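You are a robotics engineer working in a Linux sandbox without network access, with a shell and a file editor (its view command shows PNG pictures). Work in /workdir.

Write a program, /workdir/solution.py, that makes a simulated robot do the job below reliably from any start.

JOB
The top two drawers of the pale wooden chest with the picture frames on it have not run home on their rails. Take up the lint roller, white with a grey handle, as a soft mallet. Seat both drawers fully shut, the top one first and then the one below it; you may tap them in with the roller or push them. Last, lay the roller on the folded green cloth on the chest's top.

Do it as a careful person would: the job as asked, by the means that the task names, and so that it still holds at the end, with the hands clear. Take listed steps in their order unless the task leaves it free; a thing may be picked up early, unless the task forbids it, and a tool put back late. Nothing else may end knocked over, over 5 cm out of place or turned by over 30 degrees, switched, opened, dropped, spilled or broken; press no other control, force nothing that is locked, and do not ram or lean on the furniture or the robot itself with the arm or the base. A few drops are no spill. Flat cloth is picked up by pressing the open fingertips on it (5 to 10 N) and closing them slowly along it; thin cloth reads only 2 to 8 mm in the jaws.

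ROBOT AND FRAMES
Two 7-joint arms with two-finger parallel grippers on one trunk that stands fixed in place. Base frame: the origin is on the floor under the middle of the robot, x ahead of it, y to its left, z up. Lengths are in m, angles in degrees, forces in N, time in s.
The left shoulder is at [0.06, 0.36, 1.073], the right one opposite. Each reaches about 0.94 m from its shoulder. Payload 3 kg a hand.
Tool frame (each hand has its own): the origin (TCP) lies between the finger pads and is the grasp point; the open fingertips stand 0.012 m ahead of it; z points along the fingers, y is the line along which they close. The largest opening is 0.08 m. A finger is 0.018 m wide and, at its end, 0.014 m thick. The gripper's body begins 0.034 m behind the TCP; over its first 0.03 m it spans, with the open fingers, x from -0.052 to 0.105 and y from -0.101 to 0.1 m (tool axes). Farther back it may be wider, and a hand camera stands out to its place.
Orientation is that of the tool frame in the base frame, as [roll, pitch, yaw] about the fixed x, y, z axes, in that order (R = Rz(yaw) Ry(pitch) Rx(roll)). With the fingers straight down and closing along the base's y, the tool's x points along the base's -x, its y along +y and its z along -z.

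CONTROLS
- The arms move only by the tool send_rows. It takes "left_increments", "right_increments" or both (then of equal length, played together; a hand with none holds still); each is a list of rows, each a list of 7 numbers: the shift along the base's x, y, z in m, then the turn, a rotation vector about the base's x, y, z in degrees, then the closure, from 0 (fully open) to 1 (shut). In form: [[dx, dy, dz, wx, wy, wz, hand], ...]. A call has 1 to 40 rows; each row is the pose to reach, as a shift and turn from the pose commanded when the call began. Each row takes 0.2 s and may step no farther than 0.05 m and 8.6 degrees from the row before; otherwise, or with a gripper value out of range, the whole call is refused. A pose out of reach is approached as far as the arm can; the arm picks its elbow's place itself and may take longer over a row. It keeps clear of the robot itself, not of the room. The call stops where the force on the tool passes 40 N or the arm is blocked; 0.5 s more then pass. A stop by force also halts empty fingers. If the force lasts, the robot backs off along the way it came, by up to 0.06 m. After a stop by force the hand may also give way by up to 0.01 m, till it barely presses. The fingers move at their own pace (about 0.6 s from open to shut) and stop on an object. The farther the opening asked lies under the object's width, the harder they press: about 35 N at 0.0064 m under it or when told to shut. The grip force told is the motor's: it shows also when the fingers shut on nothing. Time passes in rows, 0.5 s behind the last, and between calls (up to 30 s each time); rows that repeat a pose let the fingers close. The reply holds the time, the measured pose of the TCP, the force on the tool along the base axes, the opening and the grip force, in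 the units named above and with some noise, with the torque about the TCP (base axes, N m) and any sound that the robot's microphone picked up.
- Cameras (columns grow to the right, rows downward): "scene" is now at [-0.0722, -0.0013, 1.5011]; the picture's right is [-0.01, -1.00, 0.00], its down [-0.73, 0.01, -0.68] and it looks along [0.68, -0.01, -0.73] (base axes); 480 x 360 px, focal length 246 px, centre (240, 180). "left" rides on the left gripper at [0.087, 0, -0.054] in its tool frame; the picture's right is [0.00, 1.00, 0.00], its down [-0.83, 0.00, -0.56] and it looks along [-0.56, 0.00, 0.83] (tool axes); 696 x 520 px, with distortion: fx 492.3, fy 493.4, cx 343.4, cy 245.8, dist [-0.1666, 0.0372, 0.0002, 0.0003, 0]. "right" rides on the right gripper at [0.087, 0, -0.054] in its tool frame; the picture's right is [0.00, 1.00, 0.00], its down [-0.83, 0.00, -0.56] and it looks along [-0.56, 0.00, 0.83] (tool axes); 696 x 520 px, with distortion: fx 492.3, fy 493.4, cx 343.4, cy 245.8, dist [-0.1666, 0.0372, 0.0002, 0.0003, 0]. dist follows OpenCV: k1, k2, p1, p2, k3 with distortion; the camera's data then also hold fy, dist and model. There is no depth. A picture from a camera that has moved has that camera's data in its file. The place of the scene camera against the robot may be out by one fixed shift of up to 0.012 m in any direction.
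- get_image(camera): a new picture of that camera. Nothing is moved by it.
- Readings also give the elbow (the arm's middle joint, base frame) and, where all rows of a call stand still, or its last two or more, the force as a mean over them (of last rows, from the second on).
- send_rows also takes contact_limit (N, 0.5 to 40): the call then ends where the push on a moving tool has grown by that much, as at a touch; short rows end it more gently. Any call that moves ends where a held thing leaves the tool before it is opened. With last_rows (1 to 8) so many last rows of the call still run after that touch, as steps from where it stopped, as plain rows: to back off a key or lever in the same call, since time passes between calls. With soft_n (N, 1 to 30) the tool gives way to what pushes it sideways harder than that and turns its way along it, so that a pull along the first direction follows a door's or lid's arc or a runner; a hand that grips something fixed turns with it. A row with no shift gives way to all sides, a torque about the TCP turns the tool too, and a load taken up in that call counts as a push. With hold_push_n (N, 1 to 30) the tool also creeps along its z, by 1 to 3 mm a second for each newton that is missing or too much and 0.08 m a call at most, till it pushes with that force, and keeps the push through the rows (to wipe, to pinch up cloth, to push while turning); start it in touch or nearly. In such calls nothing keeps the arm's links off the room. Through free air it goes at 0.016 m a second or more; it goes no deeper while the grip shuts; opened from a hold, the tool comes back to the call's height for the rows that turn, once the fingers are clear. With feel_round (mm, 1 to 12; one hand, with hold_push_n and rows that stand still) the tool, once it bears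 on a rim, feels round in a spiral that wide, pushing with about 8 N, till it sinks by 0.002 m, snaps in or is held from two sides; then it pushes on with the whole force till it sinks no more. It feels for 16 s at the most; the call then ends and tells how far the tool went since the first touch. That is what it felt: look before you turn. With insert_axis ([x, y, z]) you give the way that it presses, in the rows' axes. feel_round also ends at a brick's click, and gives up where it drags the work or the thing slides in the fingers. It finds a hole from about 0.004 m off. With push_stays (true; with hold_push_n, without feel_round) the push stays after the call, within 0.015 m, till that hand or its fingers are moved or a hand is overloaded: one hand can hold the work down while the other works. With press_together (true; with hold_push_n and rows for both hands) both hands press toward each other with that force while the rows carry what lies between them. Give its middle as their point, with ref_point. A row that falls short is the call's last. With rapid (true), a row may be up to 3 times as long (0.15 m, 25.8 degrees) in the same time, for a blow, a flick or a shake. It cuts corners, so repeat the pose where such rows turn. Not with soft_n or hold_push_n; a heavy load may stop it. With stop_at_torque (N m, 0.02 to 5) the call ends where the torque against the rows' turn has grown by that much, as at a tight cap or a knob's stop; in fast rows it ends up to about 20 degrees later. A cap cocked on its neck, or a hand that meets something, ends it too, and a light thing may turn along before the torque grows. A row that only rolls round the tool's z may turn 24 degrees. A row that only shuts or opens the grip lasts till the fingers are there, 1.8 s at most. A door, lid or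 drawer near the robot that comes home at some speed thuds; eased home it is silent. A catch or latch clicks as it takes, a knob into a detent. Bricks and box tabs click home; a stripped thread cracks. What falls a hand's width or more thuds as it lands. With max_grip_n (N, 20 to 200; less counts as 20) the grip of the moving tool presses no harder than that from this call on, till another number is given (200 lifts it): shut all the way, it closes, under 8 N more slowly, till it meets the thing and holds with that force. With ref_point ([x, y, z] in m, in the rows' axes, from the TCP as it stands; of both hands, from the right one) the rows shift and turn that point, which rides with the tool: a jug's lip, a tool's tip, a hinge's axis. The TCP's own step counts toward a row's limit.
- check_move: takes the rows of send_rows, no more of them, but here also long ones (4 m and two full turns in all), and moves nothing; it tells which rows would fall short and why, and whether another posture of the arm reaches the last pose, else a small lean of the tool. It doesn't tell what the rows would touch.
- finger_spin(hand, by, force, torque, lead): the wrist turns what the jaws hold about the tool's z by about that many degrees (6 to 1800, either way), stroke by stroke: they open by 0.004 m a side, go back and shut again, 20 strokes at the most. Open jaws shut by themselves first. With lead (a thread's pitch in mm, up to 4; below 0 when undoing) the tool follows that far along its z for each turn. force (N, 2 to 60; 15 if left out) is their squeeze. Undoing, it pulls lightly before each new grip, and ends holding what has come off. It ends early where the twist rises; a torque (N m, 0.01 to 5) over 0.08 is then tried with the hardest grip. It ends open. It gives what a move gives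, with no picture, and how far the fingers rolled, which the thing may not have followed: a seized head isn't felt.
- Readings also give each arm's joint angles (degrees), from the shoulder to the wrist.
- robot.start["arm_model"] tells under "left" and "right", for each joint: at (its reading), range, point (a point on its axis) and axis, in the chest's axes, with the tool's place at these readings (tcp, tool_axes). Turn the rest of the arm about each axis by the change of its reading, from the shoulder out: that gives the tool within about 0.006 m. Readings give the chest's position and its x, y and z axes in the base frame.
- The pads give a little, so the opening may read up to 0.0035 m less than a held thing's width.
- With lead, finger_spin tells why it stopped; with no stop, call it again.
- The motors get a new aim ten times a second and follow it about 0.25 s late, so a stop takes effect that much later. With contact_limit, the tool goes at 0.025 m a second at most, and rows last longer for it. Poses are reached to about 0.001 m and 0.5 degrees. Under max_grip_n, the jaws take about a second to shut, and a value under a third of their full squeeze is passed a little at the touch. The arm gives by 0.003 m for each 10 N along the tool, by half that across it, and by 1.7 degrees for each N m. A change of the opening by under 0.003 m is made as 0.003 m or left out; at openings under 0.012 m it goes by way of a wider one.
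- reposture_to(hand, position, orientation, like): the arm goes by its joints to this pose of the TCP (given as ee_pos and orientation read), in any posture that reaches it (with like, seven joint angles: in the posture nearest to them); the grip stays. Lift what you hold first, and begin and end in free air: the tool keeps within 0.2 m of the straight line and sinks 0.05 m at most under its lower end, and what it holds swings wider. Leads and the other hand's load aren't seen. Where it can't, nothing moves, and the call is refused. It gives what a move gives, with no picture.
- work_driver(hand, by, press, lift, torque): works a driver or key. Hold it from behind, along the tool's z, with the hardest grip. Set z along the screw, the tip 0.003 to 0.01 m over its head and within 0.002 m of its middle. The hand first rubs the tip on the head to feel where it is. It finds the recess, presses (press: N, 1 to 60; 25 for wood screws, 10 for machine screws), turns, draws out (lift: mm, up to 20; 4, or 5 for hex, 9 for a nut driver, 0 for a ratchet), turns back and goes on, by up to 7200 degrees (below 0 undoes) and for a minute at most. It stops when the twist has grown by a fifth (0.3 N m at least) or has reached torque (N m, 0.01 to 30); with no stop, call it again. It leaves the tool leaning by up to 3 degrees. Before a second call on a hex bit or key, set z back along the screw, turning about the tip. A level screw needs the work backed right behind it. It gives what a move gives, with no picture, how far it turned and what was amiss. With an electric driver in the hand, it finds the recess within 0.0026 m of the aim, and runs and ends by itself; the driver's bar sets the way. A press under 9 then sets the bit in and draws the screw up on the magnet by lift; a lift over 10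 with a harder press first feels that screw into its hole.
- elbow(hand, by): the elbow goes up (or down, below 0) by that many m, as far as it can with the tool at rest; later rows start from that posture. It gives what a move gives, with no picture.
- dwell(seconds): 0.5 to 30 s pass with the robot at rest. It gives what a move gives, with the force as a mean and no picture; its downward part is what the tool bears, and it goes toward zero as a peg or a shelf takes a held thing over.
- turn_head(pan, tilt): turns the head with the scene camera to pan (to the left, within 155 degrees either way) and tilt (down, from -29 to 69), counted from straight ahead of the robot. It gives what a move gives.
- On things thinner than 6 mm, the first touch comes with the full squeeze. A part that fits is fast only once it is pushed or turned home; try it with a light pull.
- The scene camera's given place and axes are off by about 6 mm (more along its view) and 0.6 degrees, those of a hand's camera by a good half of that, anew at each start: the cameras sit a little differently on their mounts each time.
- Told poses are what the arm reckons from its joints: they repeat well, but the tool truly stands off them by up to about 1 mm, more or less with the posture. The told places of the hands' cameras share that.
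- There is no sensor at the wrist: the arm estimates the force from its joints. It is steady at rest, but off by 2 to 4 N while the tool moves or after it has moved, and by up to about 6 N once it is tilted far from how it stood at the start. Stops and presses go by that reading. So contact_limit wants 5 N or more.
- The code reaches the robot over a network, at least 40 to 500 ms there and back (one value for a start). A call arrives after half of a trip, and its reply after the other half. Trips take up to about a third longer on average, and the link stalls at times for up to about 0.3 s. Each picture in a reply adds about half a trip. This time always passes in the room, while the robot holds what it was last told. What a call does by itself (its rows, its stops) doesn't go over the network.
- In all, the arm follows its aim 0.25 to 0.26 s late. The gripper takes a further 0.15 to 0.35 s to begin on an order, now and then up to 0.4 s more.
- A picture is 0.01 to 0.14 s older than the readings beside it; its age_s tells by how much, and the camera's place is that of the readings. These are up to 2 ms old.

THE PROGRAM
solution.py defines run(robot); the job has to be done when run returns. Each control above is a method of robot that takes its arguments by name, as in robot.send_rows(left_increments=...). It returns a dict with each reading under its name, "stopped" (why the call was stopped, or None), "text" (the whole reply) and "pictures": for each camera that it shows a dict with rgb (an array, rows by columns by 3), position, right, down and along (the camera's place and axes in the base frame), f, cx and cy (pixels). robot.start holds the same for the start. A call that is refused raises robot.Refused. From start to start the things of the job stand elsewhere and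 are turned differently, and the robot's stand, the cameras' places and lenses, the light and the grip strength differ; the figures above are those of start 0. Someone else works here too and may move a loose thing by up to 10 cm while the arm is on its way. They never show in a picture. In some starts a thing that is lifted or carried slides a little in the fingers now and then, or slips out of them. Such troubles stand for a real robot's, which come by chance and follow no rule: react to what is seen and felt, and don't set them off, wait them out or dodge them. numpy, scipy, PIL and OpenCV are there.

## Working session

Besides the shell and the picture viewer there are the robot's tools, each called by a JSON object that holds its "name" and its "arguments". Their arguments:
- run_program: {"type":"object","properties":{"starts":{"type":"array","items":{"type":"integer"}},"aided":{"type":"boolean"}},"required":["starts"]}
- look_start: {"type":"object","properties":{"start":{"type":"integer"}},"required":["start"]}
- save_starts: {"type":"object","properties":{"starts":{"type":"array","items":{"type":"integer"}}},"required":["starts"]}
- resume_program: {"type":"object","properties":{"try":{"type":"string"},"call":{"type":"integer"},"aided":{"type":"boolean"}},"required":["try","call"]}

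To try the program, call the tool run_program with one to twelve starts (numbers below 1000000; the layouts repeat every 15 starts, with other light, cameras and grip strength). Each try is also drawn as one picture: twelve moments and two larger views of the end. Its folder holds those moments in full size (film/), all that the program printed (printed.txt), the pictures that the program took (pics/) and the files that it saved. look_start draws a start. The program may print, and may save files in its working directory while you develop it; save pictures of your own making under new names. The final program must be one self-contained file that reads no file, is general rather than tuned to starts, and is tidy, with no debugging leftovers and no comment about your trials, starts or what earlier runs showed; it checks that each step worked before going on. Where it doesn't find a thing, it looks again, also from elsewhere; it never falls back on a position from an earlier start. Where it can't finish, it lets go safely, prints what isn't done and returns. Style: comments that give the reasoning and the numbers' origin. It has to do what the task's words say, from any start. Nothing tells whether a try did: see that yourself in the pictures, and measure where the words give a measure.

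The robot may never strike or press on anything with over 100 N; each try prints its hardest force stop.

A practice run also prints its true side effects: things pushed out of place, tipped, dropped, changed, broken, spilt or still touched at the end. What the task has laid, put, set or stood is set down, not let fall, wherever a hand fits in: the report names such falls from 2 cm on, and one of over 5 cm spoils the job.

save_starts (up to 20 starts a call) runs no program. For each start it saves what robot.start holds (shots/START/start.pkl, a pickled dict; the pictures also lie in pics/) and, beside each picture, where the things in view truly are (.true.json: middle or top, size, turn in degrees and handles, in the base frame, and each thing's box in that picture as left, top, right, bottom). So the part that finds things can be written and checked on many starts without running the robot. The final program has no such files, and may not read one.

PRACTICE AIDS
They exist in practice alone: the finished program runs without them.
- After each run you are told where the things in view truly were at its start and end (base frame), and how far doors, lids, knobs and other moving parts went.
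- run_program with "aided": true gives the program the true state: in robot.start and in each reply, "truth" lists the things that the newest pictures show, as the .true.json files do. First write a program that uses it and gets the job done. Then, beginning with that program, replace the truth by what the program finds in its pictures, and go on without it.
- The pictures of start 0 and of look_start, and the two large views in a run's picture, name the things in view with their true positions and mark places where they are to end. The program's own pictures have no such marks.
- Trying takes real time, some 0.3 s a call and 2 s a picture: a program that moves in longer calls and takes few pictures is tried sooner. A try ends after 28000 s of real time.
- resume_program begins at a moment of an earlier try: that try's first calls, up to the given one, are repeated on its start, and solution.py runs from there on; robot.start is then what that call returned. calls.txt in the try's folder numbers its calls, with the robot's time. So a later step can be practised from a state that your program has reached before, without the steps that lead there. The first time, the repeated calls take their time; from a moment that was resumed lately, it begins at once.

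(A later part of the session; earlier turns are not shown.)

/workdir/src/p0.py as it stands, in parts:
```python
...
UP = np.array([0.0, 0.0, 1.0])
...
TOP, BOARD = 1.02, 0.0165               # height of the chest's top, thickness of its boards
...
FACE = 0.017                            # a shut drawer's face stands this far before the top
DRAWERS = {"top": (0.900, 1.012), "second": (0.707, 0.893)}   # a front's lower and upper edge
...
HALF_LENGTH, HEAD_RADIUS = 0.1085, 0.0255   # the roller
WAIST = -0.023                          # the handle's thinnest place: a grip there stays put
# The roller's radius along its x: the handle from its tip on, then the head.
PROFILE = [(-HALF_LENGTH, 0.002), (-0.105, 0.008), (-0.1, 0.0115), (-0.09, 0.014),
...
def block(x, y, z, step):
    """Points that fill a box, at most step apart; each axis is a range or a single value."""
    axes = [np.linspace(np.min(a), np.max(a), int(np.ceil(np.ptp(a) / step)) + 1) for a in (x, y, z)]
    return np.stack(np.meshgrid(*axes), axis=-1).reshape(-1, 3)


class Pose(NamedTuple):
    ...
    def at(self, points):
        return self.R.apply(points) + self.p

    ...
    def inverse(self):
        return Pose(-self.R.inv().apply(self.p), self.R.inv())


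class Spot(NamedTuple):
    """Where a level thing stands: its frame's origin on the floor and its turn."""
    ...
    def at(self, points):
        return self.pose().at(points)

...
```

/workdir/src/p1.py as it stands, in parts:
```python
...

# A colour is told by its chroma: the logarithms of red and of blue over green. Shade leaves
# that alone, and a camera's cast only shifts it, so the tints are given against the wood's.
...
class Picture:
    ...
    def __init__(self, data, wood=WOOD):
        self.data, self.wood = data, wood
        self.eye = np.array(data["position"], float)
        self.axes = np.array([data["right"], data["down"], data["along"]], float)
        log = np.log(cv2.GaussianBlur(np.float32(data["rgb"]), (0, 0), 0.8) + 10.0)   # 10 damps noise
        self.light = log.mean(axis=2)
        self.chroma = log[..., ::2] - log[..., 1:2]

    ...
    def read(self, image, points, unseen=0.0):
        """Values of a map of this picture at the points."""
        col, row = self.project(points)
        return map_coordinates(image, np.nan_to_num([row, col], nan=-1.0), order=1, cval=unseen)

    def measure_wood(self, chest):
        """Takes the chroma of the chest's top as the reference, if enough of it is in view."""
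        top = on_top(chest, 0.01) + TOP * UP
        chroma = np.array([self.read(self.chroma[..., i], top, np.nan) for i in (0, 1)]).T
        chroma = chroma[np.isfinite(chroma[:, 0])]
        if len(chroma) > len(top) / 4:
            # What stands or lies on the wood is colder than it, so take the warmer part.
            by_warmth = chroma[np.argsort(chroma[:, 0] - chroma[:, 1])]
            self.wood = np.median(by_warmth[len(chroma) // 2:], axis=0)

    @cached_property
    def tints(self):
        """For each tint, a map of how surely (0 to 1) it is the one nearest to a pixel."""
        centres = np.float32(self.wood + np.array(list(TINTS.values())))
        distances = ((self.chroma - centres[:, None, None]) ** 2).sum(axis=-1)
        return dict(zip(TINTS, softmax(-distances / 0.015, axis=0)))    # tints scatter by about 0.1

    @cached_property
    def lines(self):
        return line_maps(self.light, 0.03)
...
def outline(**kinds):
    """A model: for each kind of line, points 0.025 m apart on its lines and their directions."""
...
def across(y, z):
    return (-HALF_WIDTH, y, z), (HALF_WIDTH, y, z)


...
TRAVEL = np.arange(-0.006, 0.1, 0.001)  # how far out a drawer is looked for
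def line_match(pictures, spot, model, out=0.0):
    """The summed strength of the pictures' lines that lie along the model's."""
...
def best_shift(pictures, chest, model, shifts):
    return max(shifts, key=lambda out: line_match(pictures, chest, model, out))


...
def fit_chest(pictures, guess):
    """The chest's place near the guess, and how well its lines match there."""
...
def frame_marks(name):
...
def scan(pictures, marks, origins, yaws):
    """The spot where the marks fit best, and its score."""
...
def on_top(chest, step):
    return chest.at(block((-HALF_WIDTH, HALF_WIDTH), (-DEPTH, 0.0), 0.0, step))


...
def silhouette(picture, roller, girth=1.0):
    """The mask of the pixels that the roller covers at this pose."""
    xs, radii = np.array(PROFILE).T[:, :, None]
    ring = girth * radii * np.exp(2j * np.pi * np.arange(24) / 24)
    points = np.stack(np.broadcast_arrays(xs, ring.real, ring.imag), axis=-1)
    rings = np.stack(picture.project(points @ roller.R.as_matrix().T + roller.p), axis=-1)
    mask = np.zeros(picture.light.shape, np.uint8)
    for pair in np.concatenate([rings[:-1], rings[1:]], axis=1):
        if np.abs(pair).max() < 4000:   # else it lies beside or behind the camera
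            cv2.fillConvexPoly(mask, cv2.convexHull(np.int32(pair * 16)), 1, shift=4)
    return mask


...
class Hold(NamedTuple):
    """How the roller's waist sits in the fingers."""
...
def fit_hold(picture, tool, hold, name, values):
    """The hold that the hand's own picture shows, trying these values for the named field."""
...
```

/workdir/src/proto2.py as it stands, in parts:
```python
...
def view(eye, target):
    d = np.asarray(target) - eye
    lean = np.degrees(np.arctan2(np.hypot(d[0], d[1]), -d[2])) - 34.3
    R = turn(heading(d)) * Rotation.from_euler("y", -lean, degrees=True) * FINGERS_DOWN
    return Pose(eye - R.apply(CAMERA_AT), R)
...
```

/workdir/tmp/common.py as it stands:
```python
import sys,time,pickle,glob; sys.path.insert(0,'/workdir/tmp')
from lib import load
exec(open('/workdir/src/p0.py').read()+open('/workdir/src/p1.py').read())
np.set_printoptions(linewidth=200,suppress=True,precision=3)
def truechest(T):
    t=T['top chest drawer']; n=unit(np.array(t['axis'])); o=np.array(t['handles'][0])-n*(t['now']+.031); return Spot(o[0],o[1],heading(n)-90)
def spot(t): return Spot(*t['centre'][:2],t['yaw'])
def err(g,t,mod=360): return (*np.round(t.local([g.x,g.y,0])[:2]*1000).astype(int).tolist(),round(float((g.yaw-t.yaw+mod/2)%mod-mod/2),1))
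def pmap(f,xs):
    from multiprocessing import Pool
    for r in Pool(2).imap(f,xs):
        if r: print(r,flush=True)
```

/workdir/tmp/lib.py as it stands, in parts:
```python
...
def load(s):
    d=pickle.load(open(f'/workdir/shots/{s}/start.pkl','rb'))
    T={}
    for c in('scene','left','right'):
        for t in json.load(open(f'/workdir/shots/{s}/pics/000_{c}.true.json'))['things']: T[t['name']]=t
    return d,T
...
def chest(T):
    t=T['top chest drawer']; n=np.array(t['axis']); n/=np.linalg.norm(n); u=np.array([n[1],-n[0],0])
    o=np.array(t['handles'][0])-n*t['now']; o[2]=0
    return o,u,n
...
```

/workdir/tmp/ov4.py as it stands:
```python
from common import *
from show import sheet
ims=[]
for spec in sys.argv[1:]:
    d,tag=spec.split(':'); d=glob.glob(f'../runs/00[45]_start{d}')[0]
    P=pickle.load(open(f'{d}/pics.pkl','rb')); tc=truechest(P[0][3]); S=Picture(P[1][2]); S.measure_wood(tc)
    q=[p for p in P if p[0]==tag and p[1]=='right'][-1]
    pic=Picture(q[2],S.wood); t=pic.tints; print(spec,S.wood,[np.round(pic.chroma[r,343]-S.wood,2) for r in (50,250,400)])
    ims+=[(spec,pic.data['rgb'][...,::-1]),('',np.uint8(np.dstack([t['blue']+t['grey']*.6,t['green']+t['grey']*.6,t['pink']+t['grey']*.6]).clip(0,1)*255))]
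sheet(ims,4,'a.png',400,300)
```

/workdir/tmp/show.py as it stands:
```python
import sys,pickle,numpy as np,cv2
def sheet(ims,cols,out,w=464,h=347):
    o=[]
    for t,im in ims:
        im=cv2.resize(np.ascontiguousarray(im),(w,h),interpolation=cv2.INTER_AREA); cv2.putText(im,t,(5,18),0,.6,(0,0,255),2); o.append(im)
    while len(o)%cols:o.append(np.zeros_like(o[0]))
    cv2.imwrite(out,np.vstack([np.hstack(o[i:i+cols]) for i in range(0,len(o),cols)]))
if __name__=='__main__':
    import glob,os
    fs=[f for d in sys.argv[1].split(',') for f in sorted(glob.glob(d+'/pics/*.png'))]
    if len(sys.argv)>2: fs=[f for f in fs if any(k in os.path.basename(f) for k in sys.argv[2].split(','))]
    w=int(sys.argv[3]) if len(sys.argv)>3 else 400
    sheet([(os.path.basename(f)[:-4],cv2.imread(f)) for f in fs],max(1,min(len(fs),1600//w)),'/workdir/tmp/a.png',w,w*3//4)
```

View /workdir/tmp/a.png

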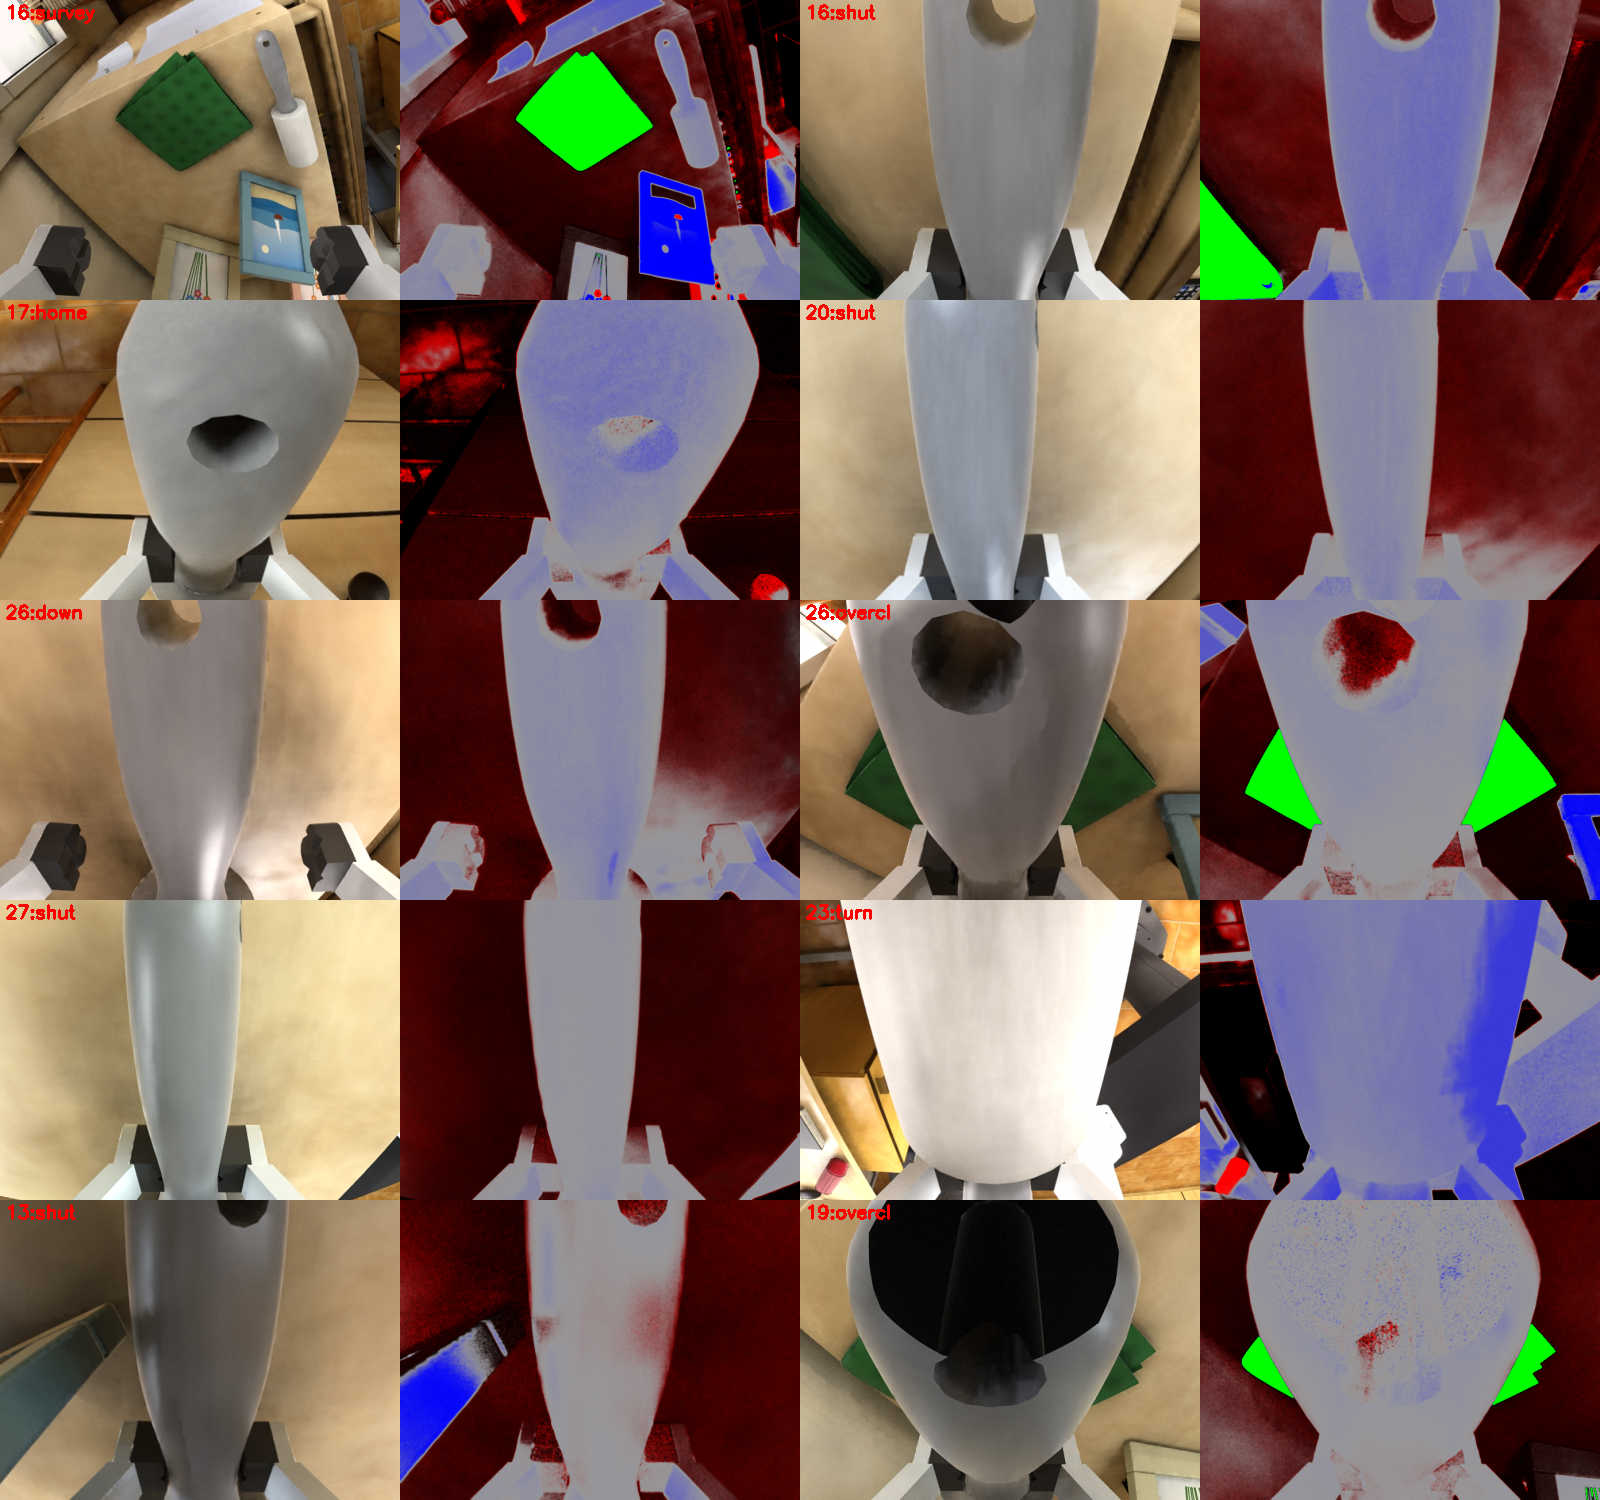

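```bash
cd /workdir && python3 - <<'E'
s=open('src/p1.py').read()
a=s.index('# A colour is told by'); b=s.index('        self.eye = ')
s=s[:a]+'''# A colour is told by its chroma, the logarithms of red and of blue over green, which shade
# leaves alone. These are medians over pictures in different light; each scatters by about 0.06.
TINTS = {"wood": (0.155, -0.32), "grey": (0.01, -0.02), "blue": (-0.23, 0.03),
         "pink": (0.28, -0.19), "green": (-0.45, -0.55)}


class Picture:
    """A camera's picture, with maps of it that can be read at points in the room."""

    def __init__(self, data, cast=0.0):
        self.data, self.cast = data, cast
'''+s[b:]
a=s.index('    def measure_wood('); b=s.index('    @cached_property\n    def lines')
s=s[:a]+'''    def measure_cast(self, chest):
        """Takes the colour cast from the chest's top, if enough of that is in view."""
        top = on_top(chest, 0.01) + TOP * UP
        chroma = np.array([self.read(self.chroma[..., i], top, np.nan) for i in (0, 1)]).T
        chroma = chroma[np.isfinite(chroma[:, 0])]
        if len(chroma) > len(top) / 4:
            # What lies on the wood is colder than it, so take the warmer half. Only about half
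            # of the wood's shift is a cast; the rest is saturation, which leaves grey alone.
            warmer = chroma[np.argsort(chroma[:, 0] - chroma[:, 1])[len(chroma) // 2:]]
            self.cast = (np.median(warmer, axis=0) - TINTS["wood"]) / 2

    @cached_property
    def tints(self):
        """For each tint, a map of how surely (0 to 1) it is the one nearest to a pixel."""
        centres = np.float32(np.array(list(TINTS.values())) + self.cast)
        distances = ((self.chroma - centres[:, None, None]) ** 2).sum(axis=-1)
        return dict(zip(TINTS, softmax(-distances / 0.015, axis=0)))

'''+s[b:]
s=s.replace('''    ring = girth * radii * np.exp(2j * np.pi * np.arange(24) / 24)
    points = np.stack(np.broadcast_arrays(xs, ring.real, ring.imag), axis=-1)
''','''    heights = np.where(radii < HEAD_RADIUS, np.minimum(radii, HANDLE_HEIGHT / 2), radii)
    around = np.linspace(0.0, 2 * np.pi, 24, endpoint=False)
    points = np.stack(np.broadcast_arrays(xs, girth * radii * np.cos(around), heights * np.sin(around)), axis=-1)
''')
open('src/p1.py','w').write(s)
s=open('src/p0.py').read().replace("# The roller's radius along its x: the handle from its tip on, then the head.","HANDLE_HEIGHT = 0.022                   # the handle is oval, and wider than high\n# The roller's half width along its x: the handle from its tip on, then the head.")
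open('src/p0.py','w').write(s)
E
cd tmp && sed -i 's/measure_wood/measure_cast/; s/S\.wood/S.cast/g' t2.py ov4.py && cat > t3.py <<'E'
from common import *
from scipy.optimize import brentq
def truedroop(t,tool):
    c=tool.inverse().at(t['centre']); d=t['centre'][2]-t['foot_top_z'][0]
    th=brentq(lambda a:.1085*np.sin(a)+.0255*np.cos(a)-d,-.3,1.2); flip=0 if c[0]<0 else 180
    hx=tool.R.apply([-1 if flip==0 else 1,0,0])
    return flip,np.degrees(th+np.arcsin(hx[2])),c
def one(d):
    P=pickle.load(open(f'{d}/pics.pkl','rb')); tc=truechest(P[0][3]); S=Picture(P[1][2]); S.measure_cast(tc); o=d[-7:]; t0=time.time(); n=0
    for tag,cam,pd,T,st in P:
        if cam!='right' or tag in('survey','near','down','end','open','mid') or st['right_finger_gap']<.012: continue
        tool=Pose(np.array(st['right_ee_pos']),Rotation.from_euler('xyz',st['right_orientation'],degrees=True)); t=T['lint roller']
        flip,true,c=truedroop(t,tool); pic=Picture(pd,S.cast); n+=1
        if tag=='shut':
            hold,sh=fit_hold(pic,tool,Hold(flip,true),'girth',np.arange(.7,1.2,.05)); o+=f'\n  f{flip} d{true:.0f} g {hold.girth:.2f} s {hold.side*1000:.1f} sw {hold.swing:.1f} {sh:.2f}:'
        else:
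            hold,sh=fit_hold(pic,tool,hold,'droop',hold.droop+np.arange(-15,31,3)); o+=f' {tag[:2]} {hold.droop:.0f}/{true:.0f} ({sh*10:.0f})'
    return o+f' c {c}'
if __name__=='__main__': pmap(one,sorted(glob.glob('../runs/00[45]*')))
E
OMP_NUM_THREADS=1 python3 t3.py; OMP_NUM_THREADS=1 python3 t2.py
```

```text
start13
  f0 d5 g 0.97 s 0.2 sw -0.2 0.46: li 9/12 (5) ou -8/12 (3) tu -16/13 (3) pr -18/13 (3) ho 10/12 (4) pr 9/12 (4) ho 9/13 (4) up 9/13 (4) tu 11/15 (4) ov 6/19 (4) se 6/20 (4) en 16/9 (1) c [-0.241 -0.197  0.307]
_start7
  f180 d0 g 0.93 s 4.2 sw 1.0 0.79:
  f180 d0 g 0.95 s 4.0 sw 1.3 0.79: li 9/8 (7) ou 8/9 (7) tu 10/10 (4) pr 10/9 (5) ho 11/10 (5) pr 11/10 (5) ho 11/11 (5) up 11/12 (4) tu 12/18 (6) ov 12/18 (5) se 11/19 (5) en 52/4 (2) c [-0.237 -0.102  0.296]
start16
  f0 d-0 g 0.39 s -10.0 sw -0.3 0.38: li 0/0 (4) ou -0/0 (4) tu 1/1 (4) pr 2/2 (4) ho -8/2 (3) pr -3/7 (3) ho -3/5 (3) up -5/5 (3) tu -1/5 (3) ov -3/5 (3) se -4/5 (3) c [-0.018 -0.     0.001]
start17
  f0 d0 g 0.98 s 2.0 sw -1.3 0.57:
  f0 d0 g 0.97 s 2.9 sw -0.1 0.58: li 13/16 (4) ou 9/16 (3) tu 12/22 (3) pr 12/23 (3) ho 4/22 (3) pr 6/22 (3) ho 5/22 (3) up 5/23 (3) tu 8/24 (3) ov 7/24 (3) se 12/19 (3) c [-0.017 -0.     0.008]
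start18
  f0 d0 g 1.00 s -1.0 sw 1.1 0.52: li 0/1 (5) ou 1/1 (5) tu 1/1 (6) pr 1/1 (6) ho 1/2 (5) pr 2/4 (5) ho 1/3 (5) up 1/2 (5) tu 1/3 (5) ov 3/5 (5) se 1/3 (5) c [-0.017 -0.001  0.   ]
start19
  f0 d0 g 1.07 s 1.3 sw 0.8 0.47: li 1/1 (5) ou 2/2 (5) tu 11/12 (3) pr 11/11 (3) ho 10/12 (3) pr 10/12 (3) ho 10/13 (3) up 10/12 (3) tu 17/19 (2) ov 12/23 (3) se -6/21 (3) c [-0.018  0.     0.008]
start20
  f0 d0 g 0.92 s -5.0 sw -1.0 0.46: li 1/-0 (5) ou 0/0 (4) tu -1/0 (5) pr 0/0 (5) ho 0/-0 (5) pr 0/-0 (5) ho 1/0 (5) up 2/1 (5) tu 1/0 (5) ov 1/1 (5) se 1/1 (5) c [-0.019  0.    -0.001]
start21
  f180 d-9 g 1.15 s 6.2 sw 0.3 0.56: li 4/-4 (5) ou 5/-3 (5) tu -4/4 (5) pr 17/7 (4) ho 20/7 (3) pr 22/7 (4) ho 22/7 (4) up 20/7 (3) tu 19/6 (4) ov 20/6 (4) se 1/-9 (5) c [0.017 0.    0.002]
start23
  f180 d1 g 1.02 s 0.2 sw 0.8 0.68: li 1/1 (8) ou 1/1 (7) tu 2/1 (4) pr 2/2 (5) ho 1/1 (5) pr 1/2 (6) ho 1/1 (6) up 1/1 (4) tu 1/1 (5) ov 1/1 (7) se 1/2 (7) c [ 0.02  -0.     0.001]
start24
  f0 d0 g 1.01 s 2.3 sw 0.1 0.45: li 11/13 (4) ou 11/14 (5) tu 13/14 (6) pr 13/14 (6) ho 16/19 (3) pr 11/19 (4) ho 12/19 (3) up 14/21 (3) tu 16/24 (3) ov 18/23 (3) se 16/22 (3) c [-0.017 -0.001  0.01 ]
start25
  f0 d0 g 1.01 s 1.7 sw -0.1 0.47: li 1/1 (5) ou 3/1 (5) tu 1/2 (5) pr 4/5 (5) ho 2/5 (4) pr 2/5 (4) ho 0/2 (5) up 2/2 (4) tu 1/3 (5) ov 1/3 (4) se 0/2 (4) c [-0.02   0.001 -0.   ]
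start26
  f0 d1 g 1.09 s -3.5 sw -1.3 0.46: li 12/13 (4) ou 13/13 (4) tu 13/14 (4) pr 14/14 (4) ho 16/17 (3) pr 15/17 (3) ho 15/17 (3) up 15/17 (3) tu 15/17 (2) ov 15/17 (3) se 0/2 (5) c [-0.018 -0.     0.002]
start27
  f0 d0 g 1.04 s -1.3 sw 0.5 0.56:
  f0 d0 g 0.81 s -3.3 sw -1.3 0.57: li 1/0 (6) ou 8/9 (3) tu 8/9 (4) pr 9/9 (4) ho 8/9 (4) pr 8/9 (5) ho 7/9 (5) up 11/11 (4) tu 11/12 (4) ov 10/12 (4) se 10/12 (4) c [-0.022  0.     0.005]
start29
  f0 d0 g 1.03 s -1.4 sw 0.8 0.59: li -0/0 (6) ou -0/0 (5) tu 2/2 (5) pr 1/1 (5) ho 0/0 (5) pr 0/0 (5) ho -0/-0 (5) up 1/0 (5) tu 1/16 (5) ov -0/18 (5) se 1/17 (5) c [-0.018  0.    -0.001]
start13 chest (-1, 9, -0.0) 157 cloth (-1, 11, -4.0) 0.97 blue (1, -12, 1.3) 2.2 beige (-3, 6, -2.7) 1.1 pink (-2, 0, -1.9) 1.3
      roller survey (6, 2, -0.2) 0.70 | near (1, 2, 0.2) 0.71 | down (28, 89, -9.1) 0.00 | survey (4, -1, -0.5) 0.69 | near (2, 0, -0.2) 0.72 | down (6, 3, 2.7) 0.45 | 1.5
_start7 chest (-1, 4, -0.0) 208 cloth (-4, 8, 2.5) 0.96 blue (-7, 2, -0.3) 2.0 beige (6, 10, 16.0) 1.4 pink (-7, 13, 18.2) 0.7
      roller survey (-3, -4, 0.5) 0.80 | near (0, -3, 0.5) 0.79 | down (4, -4, -0.2) 0.59 | survey (0, -4, 0.7) 0.80 | near (-1, -4, 0.6) 0.85 | down (5, -4, -0.2) 0.56 | 1.7
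start16 chest (-13, -8, 0.0) 150 cloth (-2, -3, 1.9) 0.98 blue (-2, 5, -0.3) 2.5 beige (-3, 10, -5.0) 1.5 pink (2, 4, -1.1) 1.2
      roller survey (2, 1, -0.4) 0.63 | near (7, -1, -0.9) 0.57 | down (5, -2, -0.2) 0.27 | 1.5
start17 chest (4, 6, -0.1) 169 cloth (-1, 12, 1.2) 0.98 blue (-3, -2, -0.6) 2.3 beige (-1, -7, 4.8) 1.5 pink ? 1.6
      roller survey (5, 0, -0.2) 0.77 | near (3, 2, -0.1) 0.65 | down (0, 3, -0.2) 0.57 | survey (5, 1, 0.0) 0.78 | near (3, 2, 0.3) 0.64 | down (-1, 3, 0.3) 0.59 | 2.2
start18 chest (-6, 2, -0.3) 178 cloth (-3, -1, 2.2) 0.96 blue (3, 3, -0.8) 1.9 beige (12, 9, 6.0) 1.4 pink (8, 20, -9.1) 1.1
      roller survey (-2, 0, -0.0) 0.77 | near (-1, 0, -0.0) 0.84 | down (-2, 0, -0.2) 0.72 | 1.0
start19 chest (7, -13, 0.0) 157 cloth (0, -6, 2.3) 0.98 blue (1, 1, -3.2) 2.1 beige (-8, 10, -5.2) 1.5 pink (2, 11, -5.1) 1.2
      roller survey (-4, 3, -0.8) 0.72 | near (-2, 2, -0.2) 0.81 | down (-1, 1, 0.3) 0.47 | 1.1
start20 chest (-7, 3, 0.1) 179 cloth (-1, 11, 0.7) 0.97 blue (2, 1, -0.2) 2.0 beige (-7, 13, -6.2) 1.6 pink (-6, -2, -2.3) 1.2
      roller survey (4, -2, 0.6) 0.56 | near (14, 74, -10.8) 0.03 | survey (3, -5, 1.1) 0.54 | near (3, -6, 0.6) 0.47 | down (1, -6, -0.2) 0.44 | 1.5
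start21 chest (1, -2, -0.4) 161 cloth (-2, -6, -0.5) 0.96 blue (-3, 2, -0.6) 2.1 beige (18, 24, 38.7) 0.7 pink (2, -1, 1.5) 1.4
      roller survey (-5, 1, 0.2) 0.79 | near (-1, -2, 0.3) 0.81 | down (-2, -105, 8.9) 0.02 | survey (-6, -1, -0.0) 0.77 | near (-1, -2, 0.8) 0.71 | down (-11, -5, 0.1) 0.52 | 1.5
start23 chest (-5, 1, 0.2) 189 cloth (-1, 2, -0.8) 0.98 blue (-2, 7, -1.2) 2.0 beige (59, -483, -45.6) 0.7 pink ? 1.4
      roller survey (-2, 1, 0.7) 0.78 | near (-2, 0, 0.5) 0.83 | down (-2, 1, 0.4) 0.73 | 0.7
start24 chest (-1, 0, 0.0) 217 cloth (-6, 1, 1.9) 0.98 blue (5, 0, 1.0) 2.4 beige (-9, 5, -5.6) 1.6 pink (-5, -4, -2.5) 1.4
      roller survey (4, 0, 0.4) 0.72 | near (3, 2, 0.2) 0.77 | down (-2, 2, -0.4) 0.59 | 0.8
start25 chest (5, 1, -0.1) 184 cloth (-4, -1, 0.6) 0.96 blue (-2, 4, -1.9) 2.4 beige (0, 2, -0.7) 1.6 pink (-1, 8, -2.9) 1.4
      roller survey (-2, 0, -0.1) 0.74 | near (-3, 0, -0.2) 0.81 | down (-4, 1, -0.2) 0.64 | 0.7
start26 chest (1, 3, 0.1) 198 cloth (-1, 0, 2.0) 0.97 blue (0, 2, -0.3) 2.2 beige (-3, -13, 7.6) 0.9 pink (-3, 1, -3.8) 1.5
      roller survey (0, 2, 0.5) 0.76 | near (2, -2, 0.2) 0.66 | down (-20, 5, 5.6) 0.39 | 0.8
start27 chest (-7, 1, 0.0) 189 cloth (1, 4, 0.1) 0.98 blue (-1, 4, -0.7) 2.1 beige (-3, 12, -5.6) 1.2 pink ? 1.1
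      roller survey (2, 0, 0.3) 0.75 | near (3, 0, 0.7) 0.65 | down (-8, -3, -0.9) 0.59 | survey (1, 0, 0.3) 0.72 | near (1, -3, 1.9) 0.49 | down (3, -1, -0.1) 0.33 | 1.5
start29 chest (5, -4, 0.0) 160 cloth (1, -1, 0.5) 0.98 blue (-3, 5, -0.4) 2.4 beige (-6, 14, 5.6) 1.0 pink ? 1.5
      roller survey (-1, 1, 0.0) 0.76 | near (2, -2, -0.1) 0.61 | down (-3, -2, 0.3) 0.69 | 0.8
```

```bash
cd /workdir/tmp && cat > t4.py <<'E'
from common import *
EDGE=outline(step=[across(0.0, TOP - BOARD)[::-1]])
UPPER={n:outline(step=[across(FACE,hi)]) for n,(lo,hi) in DRAWERS.items()}
def shifted(spot, x, y, yaw): return Spot(*spot.at([x, y, 0.0])[:2], spot.yaw + yaw)
def one(d):
    P=pickle.load(open(f'{d}/pics.pkl','rb')); tc=truechest(P[0][3]); TT=P[-1][3]
    W,S,C=[Picture(p[2]) for p in P[:3]]
    c,m=fit_chest([W,S],Spot(*tc.at([.05,.018,0])[:2],tc.yaw+.6)); cs,ms=fit_chest([S],c)
    cw=max((shifted(c,0,y,yaw) for y in np.arange(-.02,.02,.0005) for yaw in np.arange(-1,1.01,.2)),key=lambda s:line_match([W],s,EDGE))
    o=f'{d[-7:]} S {err(cs,tc)} {ms:.0f} W {err(cw,tc)} '
    for p in P:
        if p[1]=='left':
            pic=Picture(p[2]); o+=' '
            for n,k in (('top','top chest drawer'),('second','fourth chest drawer')):
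                e=best_shift([pic],cw,UPPER[n],TRAVEL); o+=f"{1000*e:.0f}/{1000*abs(p[3][k]['now']):.0f}({line_match([pic],cw,UPPER[n],e):.0f}),"
    for p in (W,S,C): p.measure_cast(c)
    t=TT['photo frameB']; tr=spot(t); tr=Spot(*tr.at([0,-t['size'][1]/2,0])[:2],tr.yaw)
    (_,_,inside),(_,_,edge),_=frame_marks('beige'); o+='\n       '
    for m in ([("grey",1,inside),("grey",-1,edge),("wood",-.5,inside),("blue",-.5,inside)],
              [("wood",-1,inside),("blue",-1,inside),("wood",.5,edge),("grey",-.5,edge)],
              [("wood",-1,inside),("grey",.5,inside),("blue",-.5,inside),("wood",.5,edge),("grey",-1,edge)]):
        g,sc=scan([W,S,C],m,on_top(c,.015),c.yaw+np.arange(90,271,20)); o+=f' {err(g,tr)} {sc:.2f}'
    return o
if __name__=='__main__': pmap(one,sorted(glob.glob('../runs/00[45]*')))
E
OMP_NUM_THREADS=1 python3 t4.py
```

```text
start13 S (6, 6, -0.0) 81 W (-1, 5, -0.0)  49/50(24),48/50(23), 50/50(16),49/50(13), 4/5(15),47/50(12), -1/0(16),48/50(13), 0/0(24),47/50(16), 2/0(16),4/7(15), 0/0(24),-1/0(15), 0/0(20),-1/0(23),
        (-9, 6, -5.2) 0.83 (-231, -144, 12.6) -0.12 (-10, 8, -6.0) 0.73
_start7 S (-2, 4, 0.0) 97 W (-1, 1, -0.2)  49/50(24),51/50(22), 49/50(17),52/50(14), 2/4(16),51/50(12), -1/0(19),50/50(14), -1/0(24),49/50(18), -3/0(18),4/4(16), 0/0(24),1/0(18), -1/0(21),1/0(22),
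        (7, 10, 16.1) 1.20 (6, 10, 15.9) 0.07 (7, 9, 16.6) 0.94
start16 S (-9, 1, -0.5) 81 W (-13, -9, 0.2)  51/50(23),52/50(22), 11/11(17),49/50(14), -1/0(17),49/50(16), 1/0(18),16/16(16), 1/0(23),1/0(16), 1/0(18),2/0(20),
        (-3, 10, -4.7) 1.34 (-3, 10, -5.2) 0.27 (-3, 10, -4.7) 1.26
start17 S (-6, 2, -0.3) 97 W (4, 9, -0.3)  50/50(23),49/50(23), 15/18(17),25/28(11), -2/0(19),4/10(19), -3/0(20),5/10(17), -1/0(23),-2/0(18), -3/0(18),-2/0(23),
        (-1, -7, 4.6) 1.36 (-1, -7, 4.5) 0.20 (-2, -7, 4.4) 1.23
start18 S (-7, 0, -0.1) 94 W (-6, 3, 0.1)  49/50(23),51/50(22), 10/12(17),43/50(15), -3/0(18),46/50(15), -5/0(18),12/16(17), -3/0(23),-2/0(17), -3/0(17),-1/0(22),
        (15, 9, 7.6) 1.16 (12, 9, 6.3) 0.20 (12, 8, 5.0) 1.14
start19 S (-8, 4, 0.3) 78 W (7, -13, -0.2)  52/50(24),54/50(22), 13/11(18),52/50(14), 1/0(19),53/50(16), -1/0(19),18/18(17), 0/0(24),3/0(17), 1/0(18),2/0(22),
        (-8, 10, -6.0) 1.33 (-7, 5, -3.0) 0.20 (-9, 8, -6.0) 1.20
start20 S (-6, -19, -0.1) 76 W (-7, 2, 0.5)  50/50(23),51/50(22), 13/12(17),48/50(13), 0/0(18),49/50(15), -3/0(17),14/16(17), 0/0(23),1/0(17), -1/0(17),1/0(20),
        (-7, 13, -6.0) 1.41 (3, 1, 9.9) 0.24 (-1, -5, 4.1) 1.28
start21 S (-61, 3, 0.2) 74 W (1, -3, -0.6)  51/50(24),52/50(22), 34/34(14),48/47(14), 0/0(18),12/11(17), -1/0(17),12/11(16), 1/0(20),2/0(17), -2/0(19),2/0(22),
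        (-4, -11, -3.5) 0.26 (-235, -134, 1.2) -0.16 (-9, -2, -11.0) 0.20
start23 S (-6, 0, 0.3) 94 W (-5, 0, 0.2)  50/50(24),51/50(23), 11/13(16),47/50(10), -2/0(18),49/50(14), 0/0(18),15/17(17), -1/0(23),0/0(18), 0/0(21),1/0(22),
        (-7, 11, -7.3) 0.39 (-202, -135, 53.3) 0.07 (-8, 10, -7.4) 0.42
start24 S (-1, 1, 0.1) 85 W (-1, 0, 0.0)  50/50(24),51/50(23), 37/36(19),50/50(15), 28/28(18),41/42(14), 28/28(15),29/16(10), 29/28(24),30/0(12), 30/28(17),31/0(14),
        (-5, -14, 5.1) 1.53 (-9, 6, -5.9) 0.30 (-9, 6, -5.8) 1.32
start25 S (-7, 0, -0.1) 107 W (5, 3, -0.3)  50/50(24),50/50(22), 11/12(17),48/50(14), -1/0(18),50/50(15), -1/0(20),14/17(17), -1/0(24),0/0(17), -3/0(18),0/0(22),
        (2, 8, 3.6) 1.56 (-1, 3, -0.4) 0.36 (-1, 3, -0.7) 1.47
start26 S (-12, 4, 0.5) 88 W (1, 3, -0.1)  50/50(23),50/50(22), 36/36(17),49/50(16), 1/0(18),11/12(18), 3/0(17),10/12(17), 2/0(23),0/0(17), 1/0(18),0/0(22),
        (-3, -14, 7.7) 0.62 (-210, -151, 49.7) 0.03 (-2, -14, 7.7) 0.56
start27 S (-8, 2, 0.3) 86 W (-7, -1, -0.2)  51/50(23),52/50(23), 13/13(16),47/50(16), -2/0(18),49/50(14), -1/0(19),12/13(16), -1/0(24),1/0(15), 0/0(17),1/0(20),
        (-3, 12, -5.5) 0.90 (-3, 10, -4.5) -0.15 (1, 6, 1.0) 0.71
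start29 S (-70, 0, 0.3) 81 W (5, 0, 0.0)  50/50(23),50/50(22), 14/14(17),46/50(14), 0/0(18),48/50(15), 0/0(18),15/18(17), 2/0(23),0/0(18), 0/0(18),0/0(21),
        (-6, 8, -0.5) 0.74 (-207, -145, 52.7) -0.10 (1, 1, 7.2) 0.58
```

```bash
cd /workdir/tmp && cat > t4.py <<'E'
from common import *
def shifted(spot, x, y, yaw): return Spot(*spot.at([x, y, 0.0])[:2], spot.yaw + yaw)
def rise(picture, chest, y, z):
    line=block((-0.28,0.28),y,z,0.01)
    inner,outer=(picture.read(picture.light,chest.at(line+[0,d,0])) for d in (-0.002,0.002))
    return np.median(outer-inner)
def one(d):
    P=pickle.load(open(f'{d}/pics.pkl','rb')); tc=truechest(P[0][3]); TT=P[-1][3]
    W,S,C=[Picture(p[2]) for p in P[:3]]
    c,m=fit_chest([W,S],Spot(*tc.at([.05,.018,0])[:2],tc.yaw+.6))
    cw=min((shifted(c,0,y,yaw) for y in np.arange(-.02,.02,.0005) for yaw in np.arange(-1,1.01,.1)),key=lambda s:rise(W,s,0,TOP-BOARD))
    o=f'{d[-7:]} W {err(cw,tc)} {rise(W,cw,0,TOP-BOARD):.2f}'
    for p in P:
        if p[1]=='left':
            pic=Picture(p[2]); o+=' '
            for n,k in (('top','top chest drawer'),('second','fourth chest drawer')):
                f=lambda e:rise(pic,cw,FACE+e,DRAWERS[n][1]); e=max(np.arange(-.008,.1,.0005),key=f); o+=f"{1000*e:.1f}/{1000*abs(p[3][k]['now']):.0f}({10*f(e):.0f}),"
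    return o
if __name__=='__main__': pmap(one,sorted(glob.glob('../runs/00[45]*')))
E
OMP_NUM_THREADS=1 python3 t4.py
```

```text
start13 W (-1, 6, 0.1) -0.90 46.5/50(6),45.5/50(12), 47.0/50(6),46.5/50(6), 3.0/5(5),45.0/50(8), -2.5/0(5),46.0/50(4), -2.0/0(6),45.5/50(8), -2.5/0(5),2.0/7(11), -2.0/0(6),-4.0/0(10), -2.5/0(5),-4.0/0(11),
_start7 W (-1, 3, -0.0) -0.82 46.5/50(6),48.0/50(7), 46.5/50(6),47.5/50(7), 0.5/4(5),46.0/50(8), -3.5/0(5),46.5/50(7), -3.5/0(5),46.5/50(7), -3.5/0(5),-1.0/4(10), -3.5/0(5),-2.5/0(7), -3.5/0(6),-3.0/0(7),
start16 W (-13, -8, 0.0) -1.01 49.0/50(7),50.0/50(15), 9.0/11(7),49.0/50(10), -1.5/0(6),48.5/50(10), -1.5/0(6),14.0/16(11), -1.5/0(6),-1.0/0(12), -1.5/0(7),-1.0/0(12),
start17 W (4, 11, -0.4) -0.79 46.5/50(6),45.5/50(7), 12.5/18(5),21.0/28(9), -5.5/0(6),2.5/10(9), -5.0/0(6),3.5/10(9), -5.0/0(6),-6.0/0(7), -5.0/0(6),-6.0/0(7),
start18 W (-6, 6, -0.1) -0.72 46.0/50(5),47.0/50(7), 5.5/12(5),42.5/50(8), -5.5/0(5),43.5/50(7), -6.0/0(5),9.0/16(8), -6.0/0(5),-5.5/0(6), -6.0/0(5),-5.0/0(6),
start19 W (7, -11, 0.1) -0.76 49.0/50(6),51.0/50(9), 10.0/11(5),50.5/50(8), -1.5/0(5),50.0/50(7), -1.5/0(4),16.0/18(8), -3.0/0(5),-0.5/0(7), -3.0/0(5),-0.5/0(7),
start20 W (-7, 3, 0.6) -0.82 47.5/50(5),48.5/50(9), 10.0/12(5),46.0/50(8), -2.5/0(5),46.5/50(7), -3.0/0(5),12.5/16(8), -2.5/0(5),-2.5/0(9), -2.5/0(5),-2.5/0(9),
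start21 W (1, -1, -0.1) -0.76 48.0/50(6),48.5/50(8), 31.5/34(5),44.5/47(9), -2.5/0(5),8.5/11(9), -2.5/0(5),7.5/11(9), -3.0/0(5),-1.5/0(7), -3.0/0(5),-2.0/0(8),
start23 W (-5, 1, 0.0) -0.78 48.0/50(7),48.5/50(10), 10.5/13(7),47.5/50(9), -2.5/0(7),47.5/50(9), -3.0/0(7),13.5/17(10), -3.0/0(7),-2.0/0(10), -3.0/0(7),-2.5/0(10),
start24 W (-1, 3, 0.2) -0.85 46.0/50(6),46.0/50(8), 32.0/36(5),45.0/50(10), 25.5/28(5),36.5/42(9), 25.0/28(4),25.5/16(1), 25.0/28(5),27.0/0(1), 24.0/28(6),27.0/0(1),
start25 W (5, 5, -0.0) -0.83 47.5/50(6),47.0/50(10), 9.0/12(5),45.5/50(8), -3.5/0(6),45.0/50(8), -3.5/0(6),12.0/17(9), -3.5/0(6),-4.0/0(9), -3.5/0(6),-4.0/0(9),
start26 W (1, 4, -0.1) -0.90 47.0/50(7),47.0/50(13), 34.0/36(7),46.5/50(11), -1.5/0(7),8.0/12(11), -1.5/0(7),9.0/12(11), -1.5/0(7),-2.5/0(12), -1.5/0(7),-2.5/0(12),
start27 W (-7, 0, -0.4) -0.74 48.0/50(6),49.5/50(9), 11.0/13(5),48.0/50(8), -3.5/0(5),48.0/50(7), -3.5/0(5),11.0/13(9), -3.5/0(5),-2.0/0(8), -3.5/0(5),-2.0/0(8),
start29 W (5, 1, 0.2) -0.92 48.0/50(6),47.0/50(10), 11.0/14(5),45.5/50(8), -3.0/0(5),45.5/50(8), -3.5/0(5),13.0/18(9), -2.0/0(5),-3.5/0(9), -2.0/0(6),-3.5/0(9),
```

```bash
cd /workdir/tmp && sed -i 's/picture.read(picture.light,chest.at(line+\[0,d,0\]))/np.exp(picture.read(picture.light,chest.at(line+[0,d,0])))/; s/({10\*f(e):.0f})/({f(e):.0f})/' t4.py && OMP_NUM_THREADS=1 python3 t4.py
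```

```text
start13 W (-1, 5, -0.0) -82.26 49.0/50(71),47.5/50(116), 49.0/50(58),48.0/50(58), 5.0/5(55),47.5/50(76), -0.5/0(51),48.0/50(46), 0.0/0(57),47.5/50(81), -0.5/0(55),4.5/7(84), 0.0/0(56),-1.5/0(85), -0.5/0(62),-2.0/0(105),
_start7 W (-1, 1, 0.1) -63.32 50.0/50(61),50.5/50(74), 49.0/50(53),50.0/50(60), 3.0/4(47),49.0/50(68), -0.5/0(52),49.0/50(61), -1.0/0(50),49.0/50(65), 0.0/0(36),3.0/4(57), -0.5/0(49),0.0/0(60), -1.0/0(54),0.5/0(67),
start16 W (-13, -9, -0.1) -81.65 50.5/50(75),51.0/50(129), 10.5/11(57),51.0/50(83), 0.0/0(55),50.5/50(72), 0.0/0(54),17.0/16(82), 0.0/0(61),0.5/0(91), 0.0/0(62),0.5/0(99),
start17 W (4, 11, -0.2) -61.94 48.0/50(63),46.5/50(78), 14.0/18(47),21.5/28(63), -2.5/0(48),4.0/10(69), -3.0/0(43),5.0/10(59), -3.0/0(46),-5.0/0(60), -4.0/0(48),-5.0/0(68),
start18 W (-6, 4, -0.2) -63.76 49.0/50(58),49.0/50(75), 8.5/12(41),46.5/50(61), -2.5/0(46),47.0/50(62), -3.0/0(45),13.0/16(65), -3.0/0(42),-3.0/0(56), -3.0/0(47),-3.0/0(66),
start19 W (7, -12, 0.2) -63.11 51.5/50(61),52.5/50(85), 12.5/11(40),52.0/50(61), 0.0/0(49),51.5/50(66), 0.0/0(39),18.0/18(61), 0.0/0(46),0.5/0(64), -0.5/0(44),0.5/0(69),
start20 W (-7, 2, 0.4) -72.14 49.5/50(66),50.0/50(96), 12.0/12(48),49.0/50(75), -0.5/0(48),49.5/50(66), -0.5/0(42),15.5/16(61), -0.5/0(54),-0.5/0(83), -0.5/0(53),-0.5/0(87),
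start21 W (1, -2, -0.5) -60.86 50.0/50(59),50.5/50(75), 34.5/34(50),47.5/47(66), -0.5/0(50),11.0/11(68), -0.5/0(47),10.5/11(65), -0.5/0(52),0.0/0(67), -0.5/0(50),-0.5/0(70),
start23 W (-5, 0, 0.0) -61.89 50.5/50(71),51.0/50(86), 13.5/13(54),49.5/50(76), -0.5/0(56),49.5/50(70), -1.0/0(57),16.0/17(72), -1.0/0(58),0.5/0(76), -1.0/0(53),0.5/0(73),
start24 W (-1, 1, 0.2) -54.09 49.0/50(51),48.0/50(67), 35.0/36(35),48.0/50(49), 27.5/28(40),39.5/42(58), 27.0/28(27),27.5/16(6), 27.0/28(41),28.5/0(7), 27.0/28(45),28.5/0(7),
start25 W (5, 4, -0.0) -79.85 49.5/50(73),49.0/50(103), 11.0/12(50),48.0/50(66), -1.5/0(51),48.0/50(58), -1.5/0(59),14.0/17(74), -1.0/0(53),-2.0/0(69), -1.5/0(62),-2.0/0(86),
start26 W (1, 3, -0.1) -67.27 49.5/50(72),48.5/50(103), 36.0/36(59),48.5/50(79), 0.5/0(54),11.0/12(80), 1.0/0(59),11.0/12(83), 0.5/0(55),-1.0/0(81), 0.5/0(59),-0.5/0(95),
start27 W (-7, -1, -0.3) -83.20 50.5/50(78),51.5/50(108), 13.0/13(50),50.5/50(71), -1.5/0(49),50.5/50(64), -0.5/0(53),12.5/13(74), -0.5/0(56),0.0/0(79), -0.5/0(57),0.0/0(88),
start29 W (5, 0, 0.0) -85.99 49.5/50(67),48.5/50(97), 12.5/14(57),48.0/50(79), -0.5/0(60),47.5/50(75), -0.5/0(54),16.0/18(78), 0.0/0(62),-1.5/0(88), 0.0/0(63),-2.0/0(88),
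```

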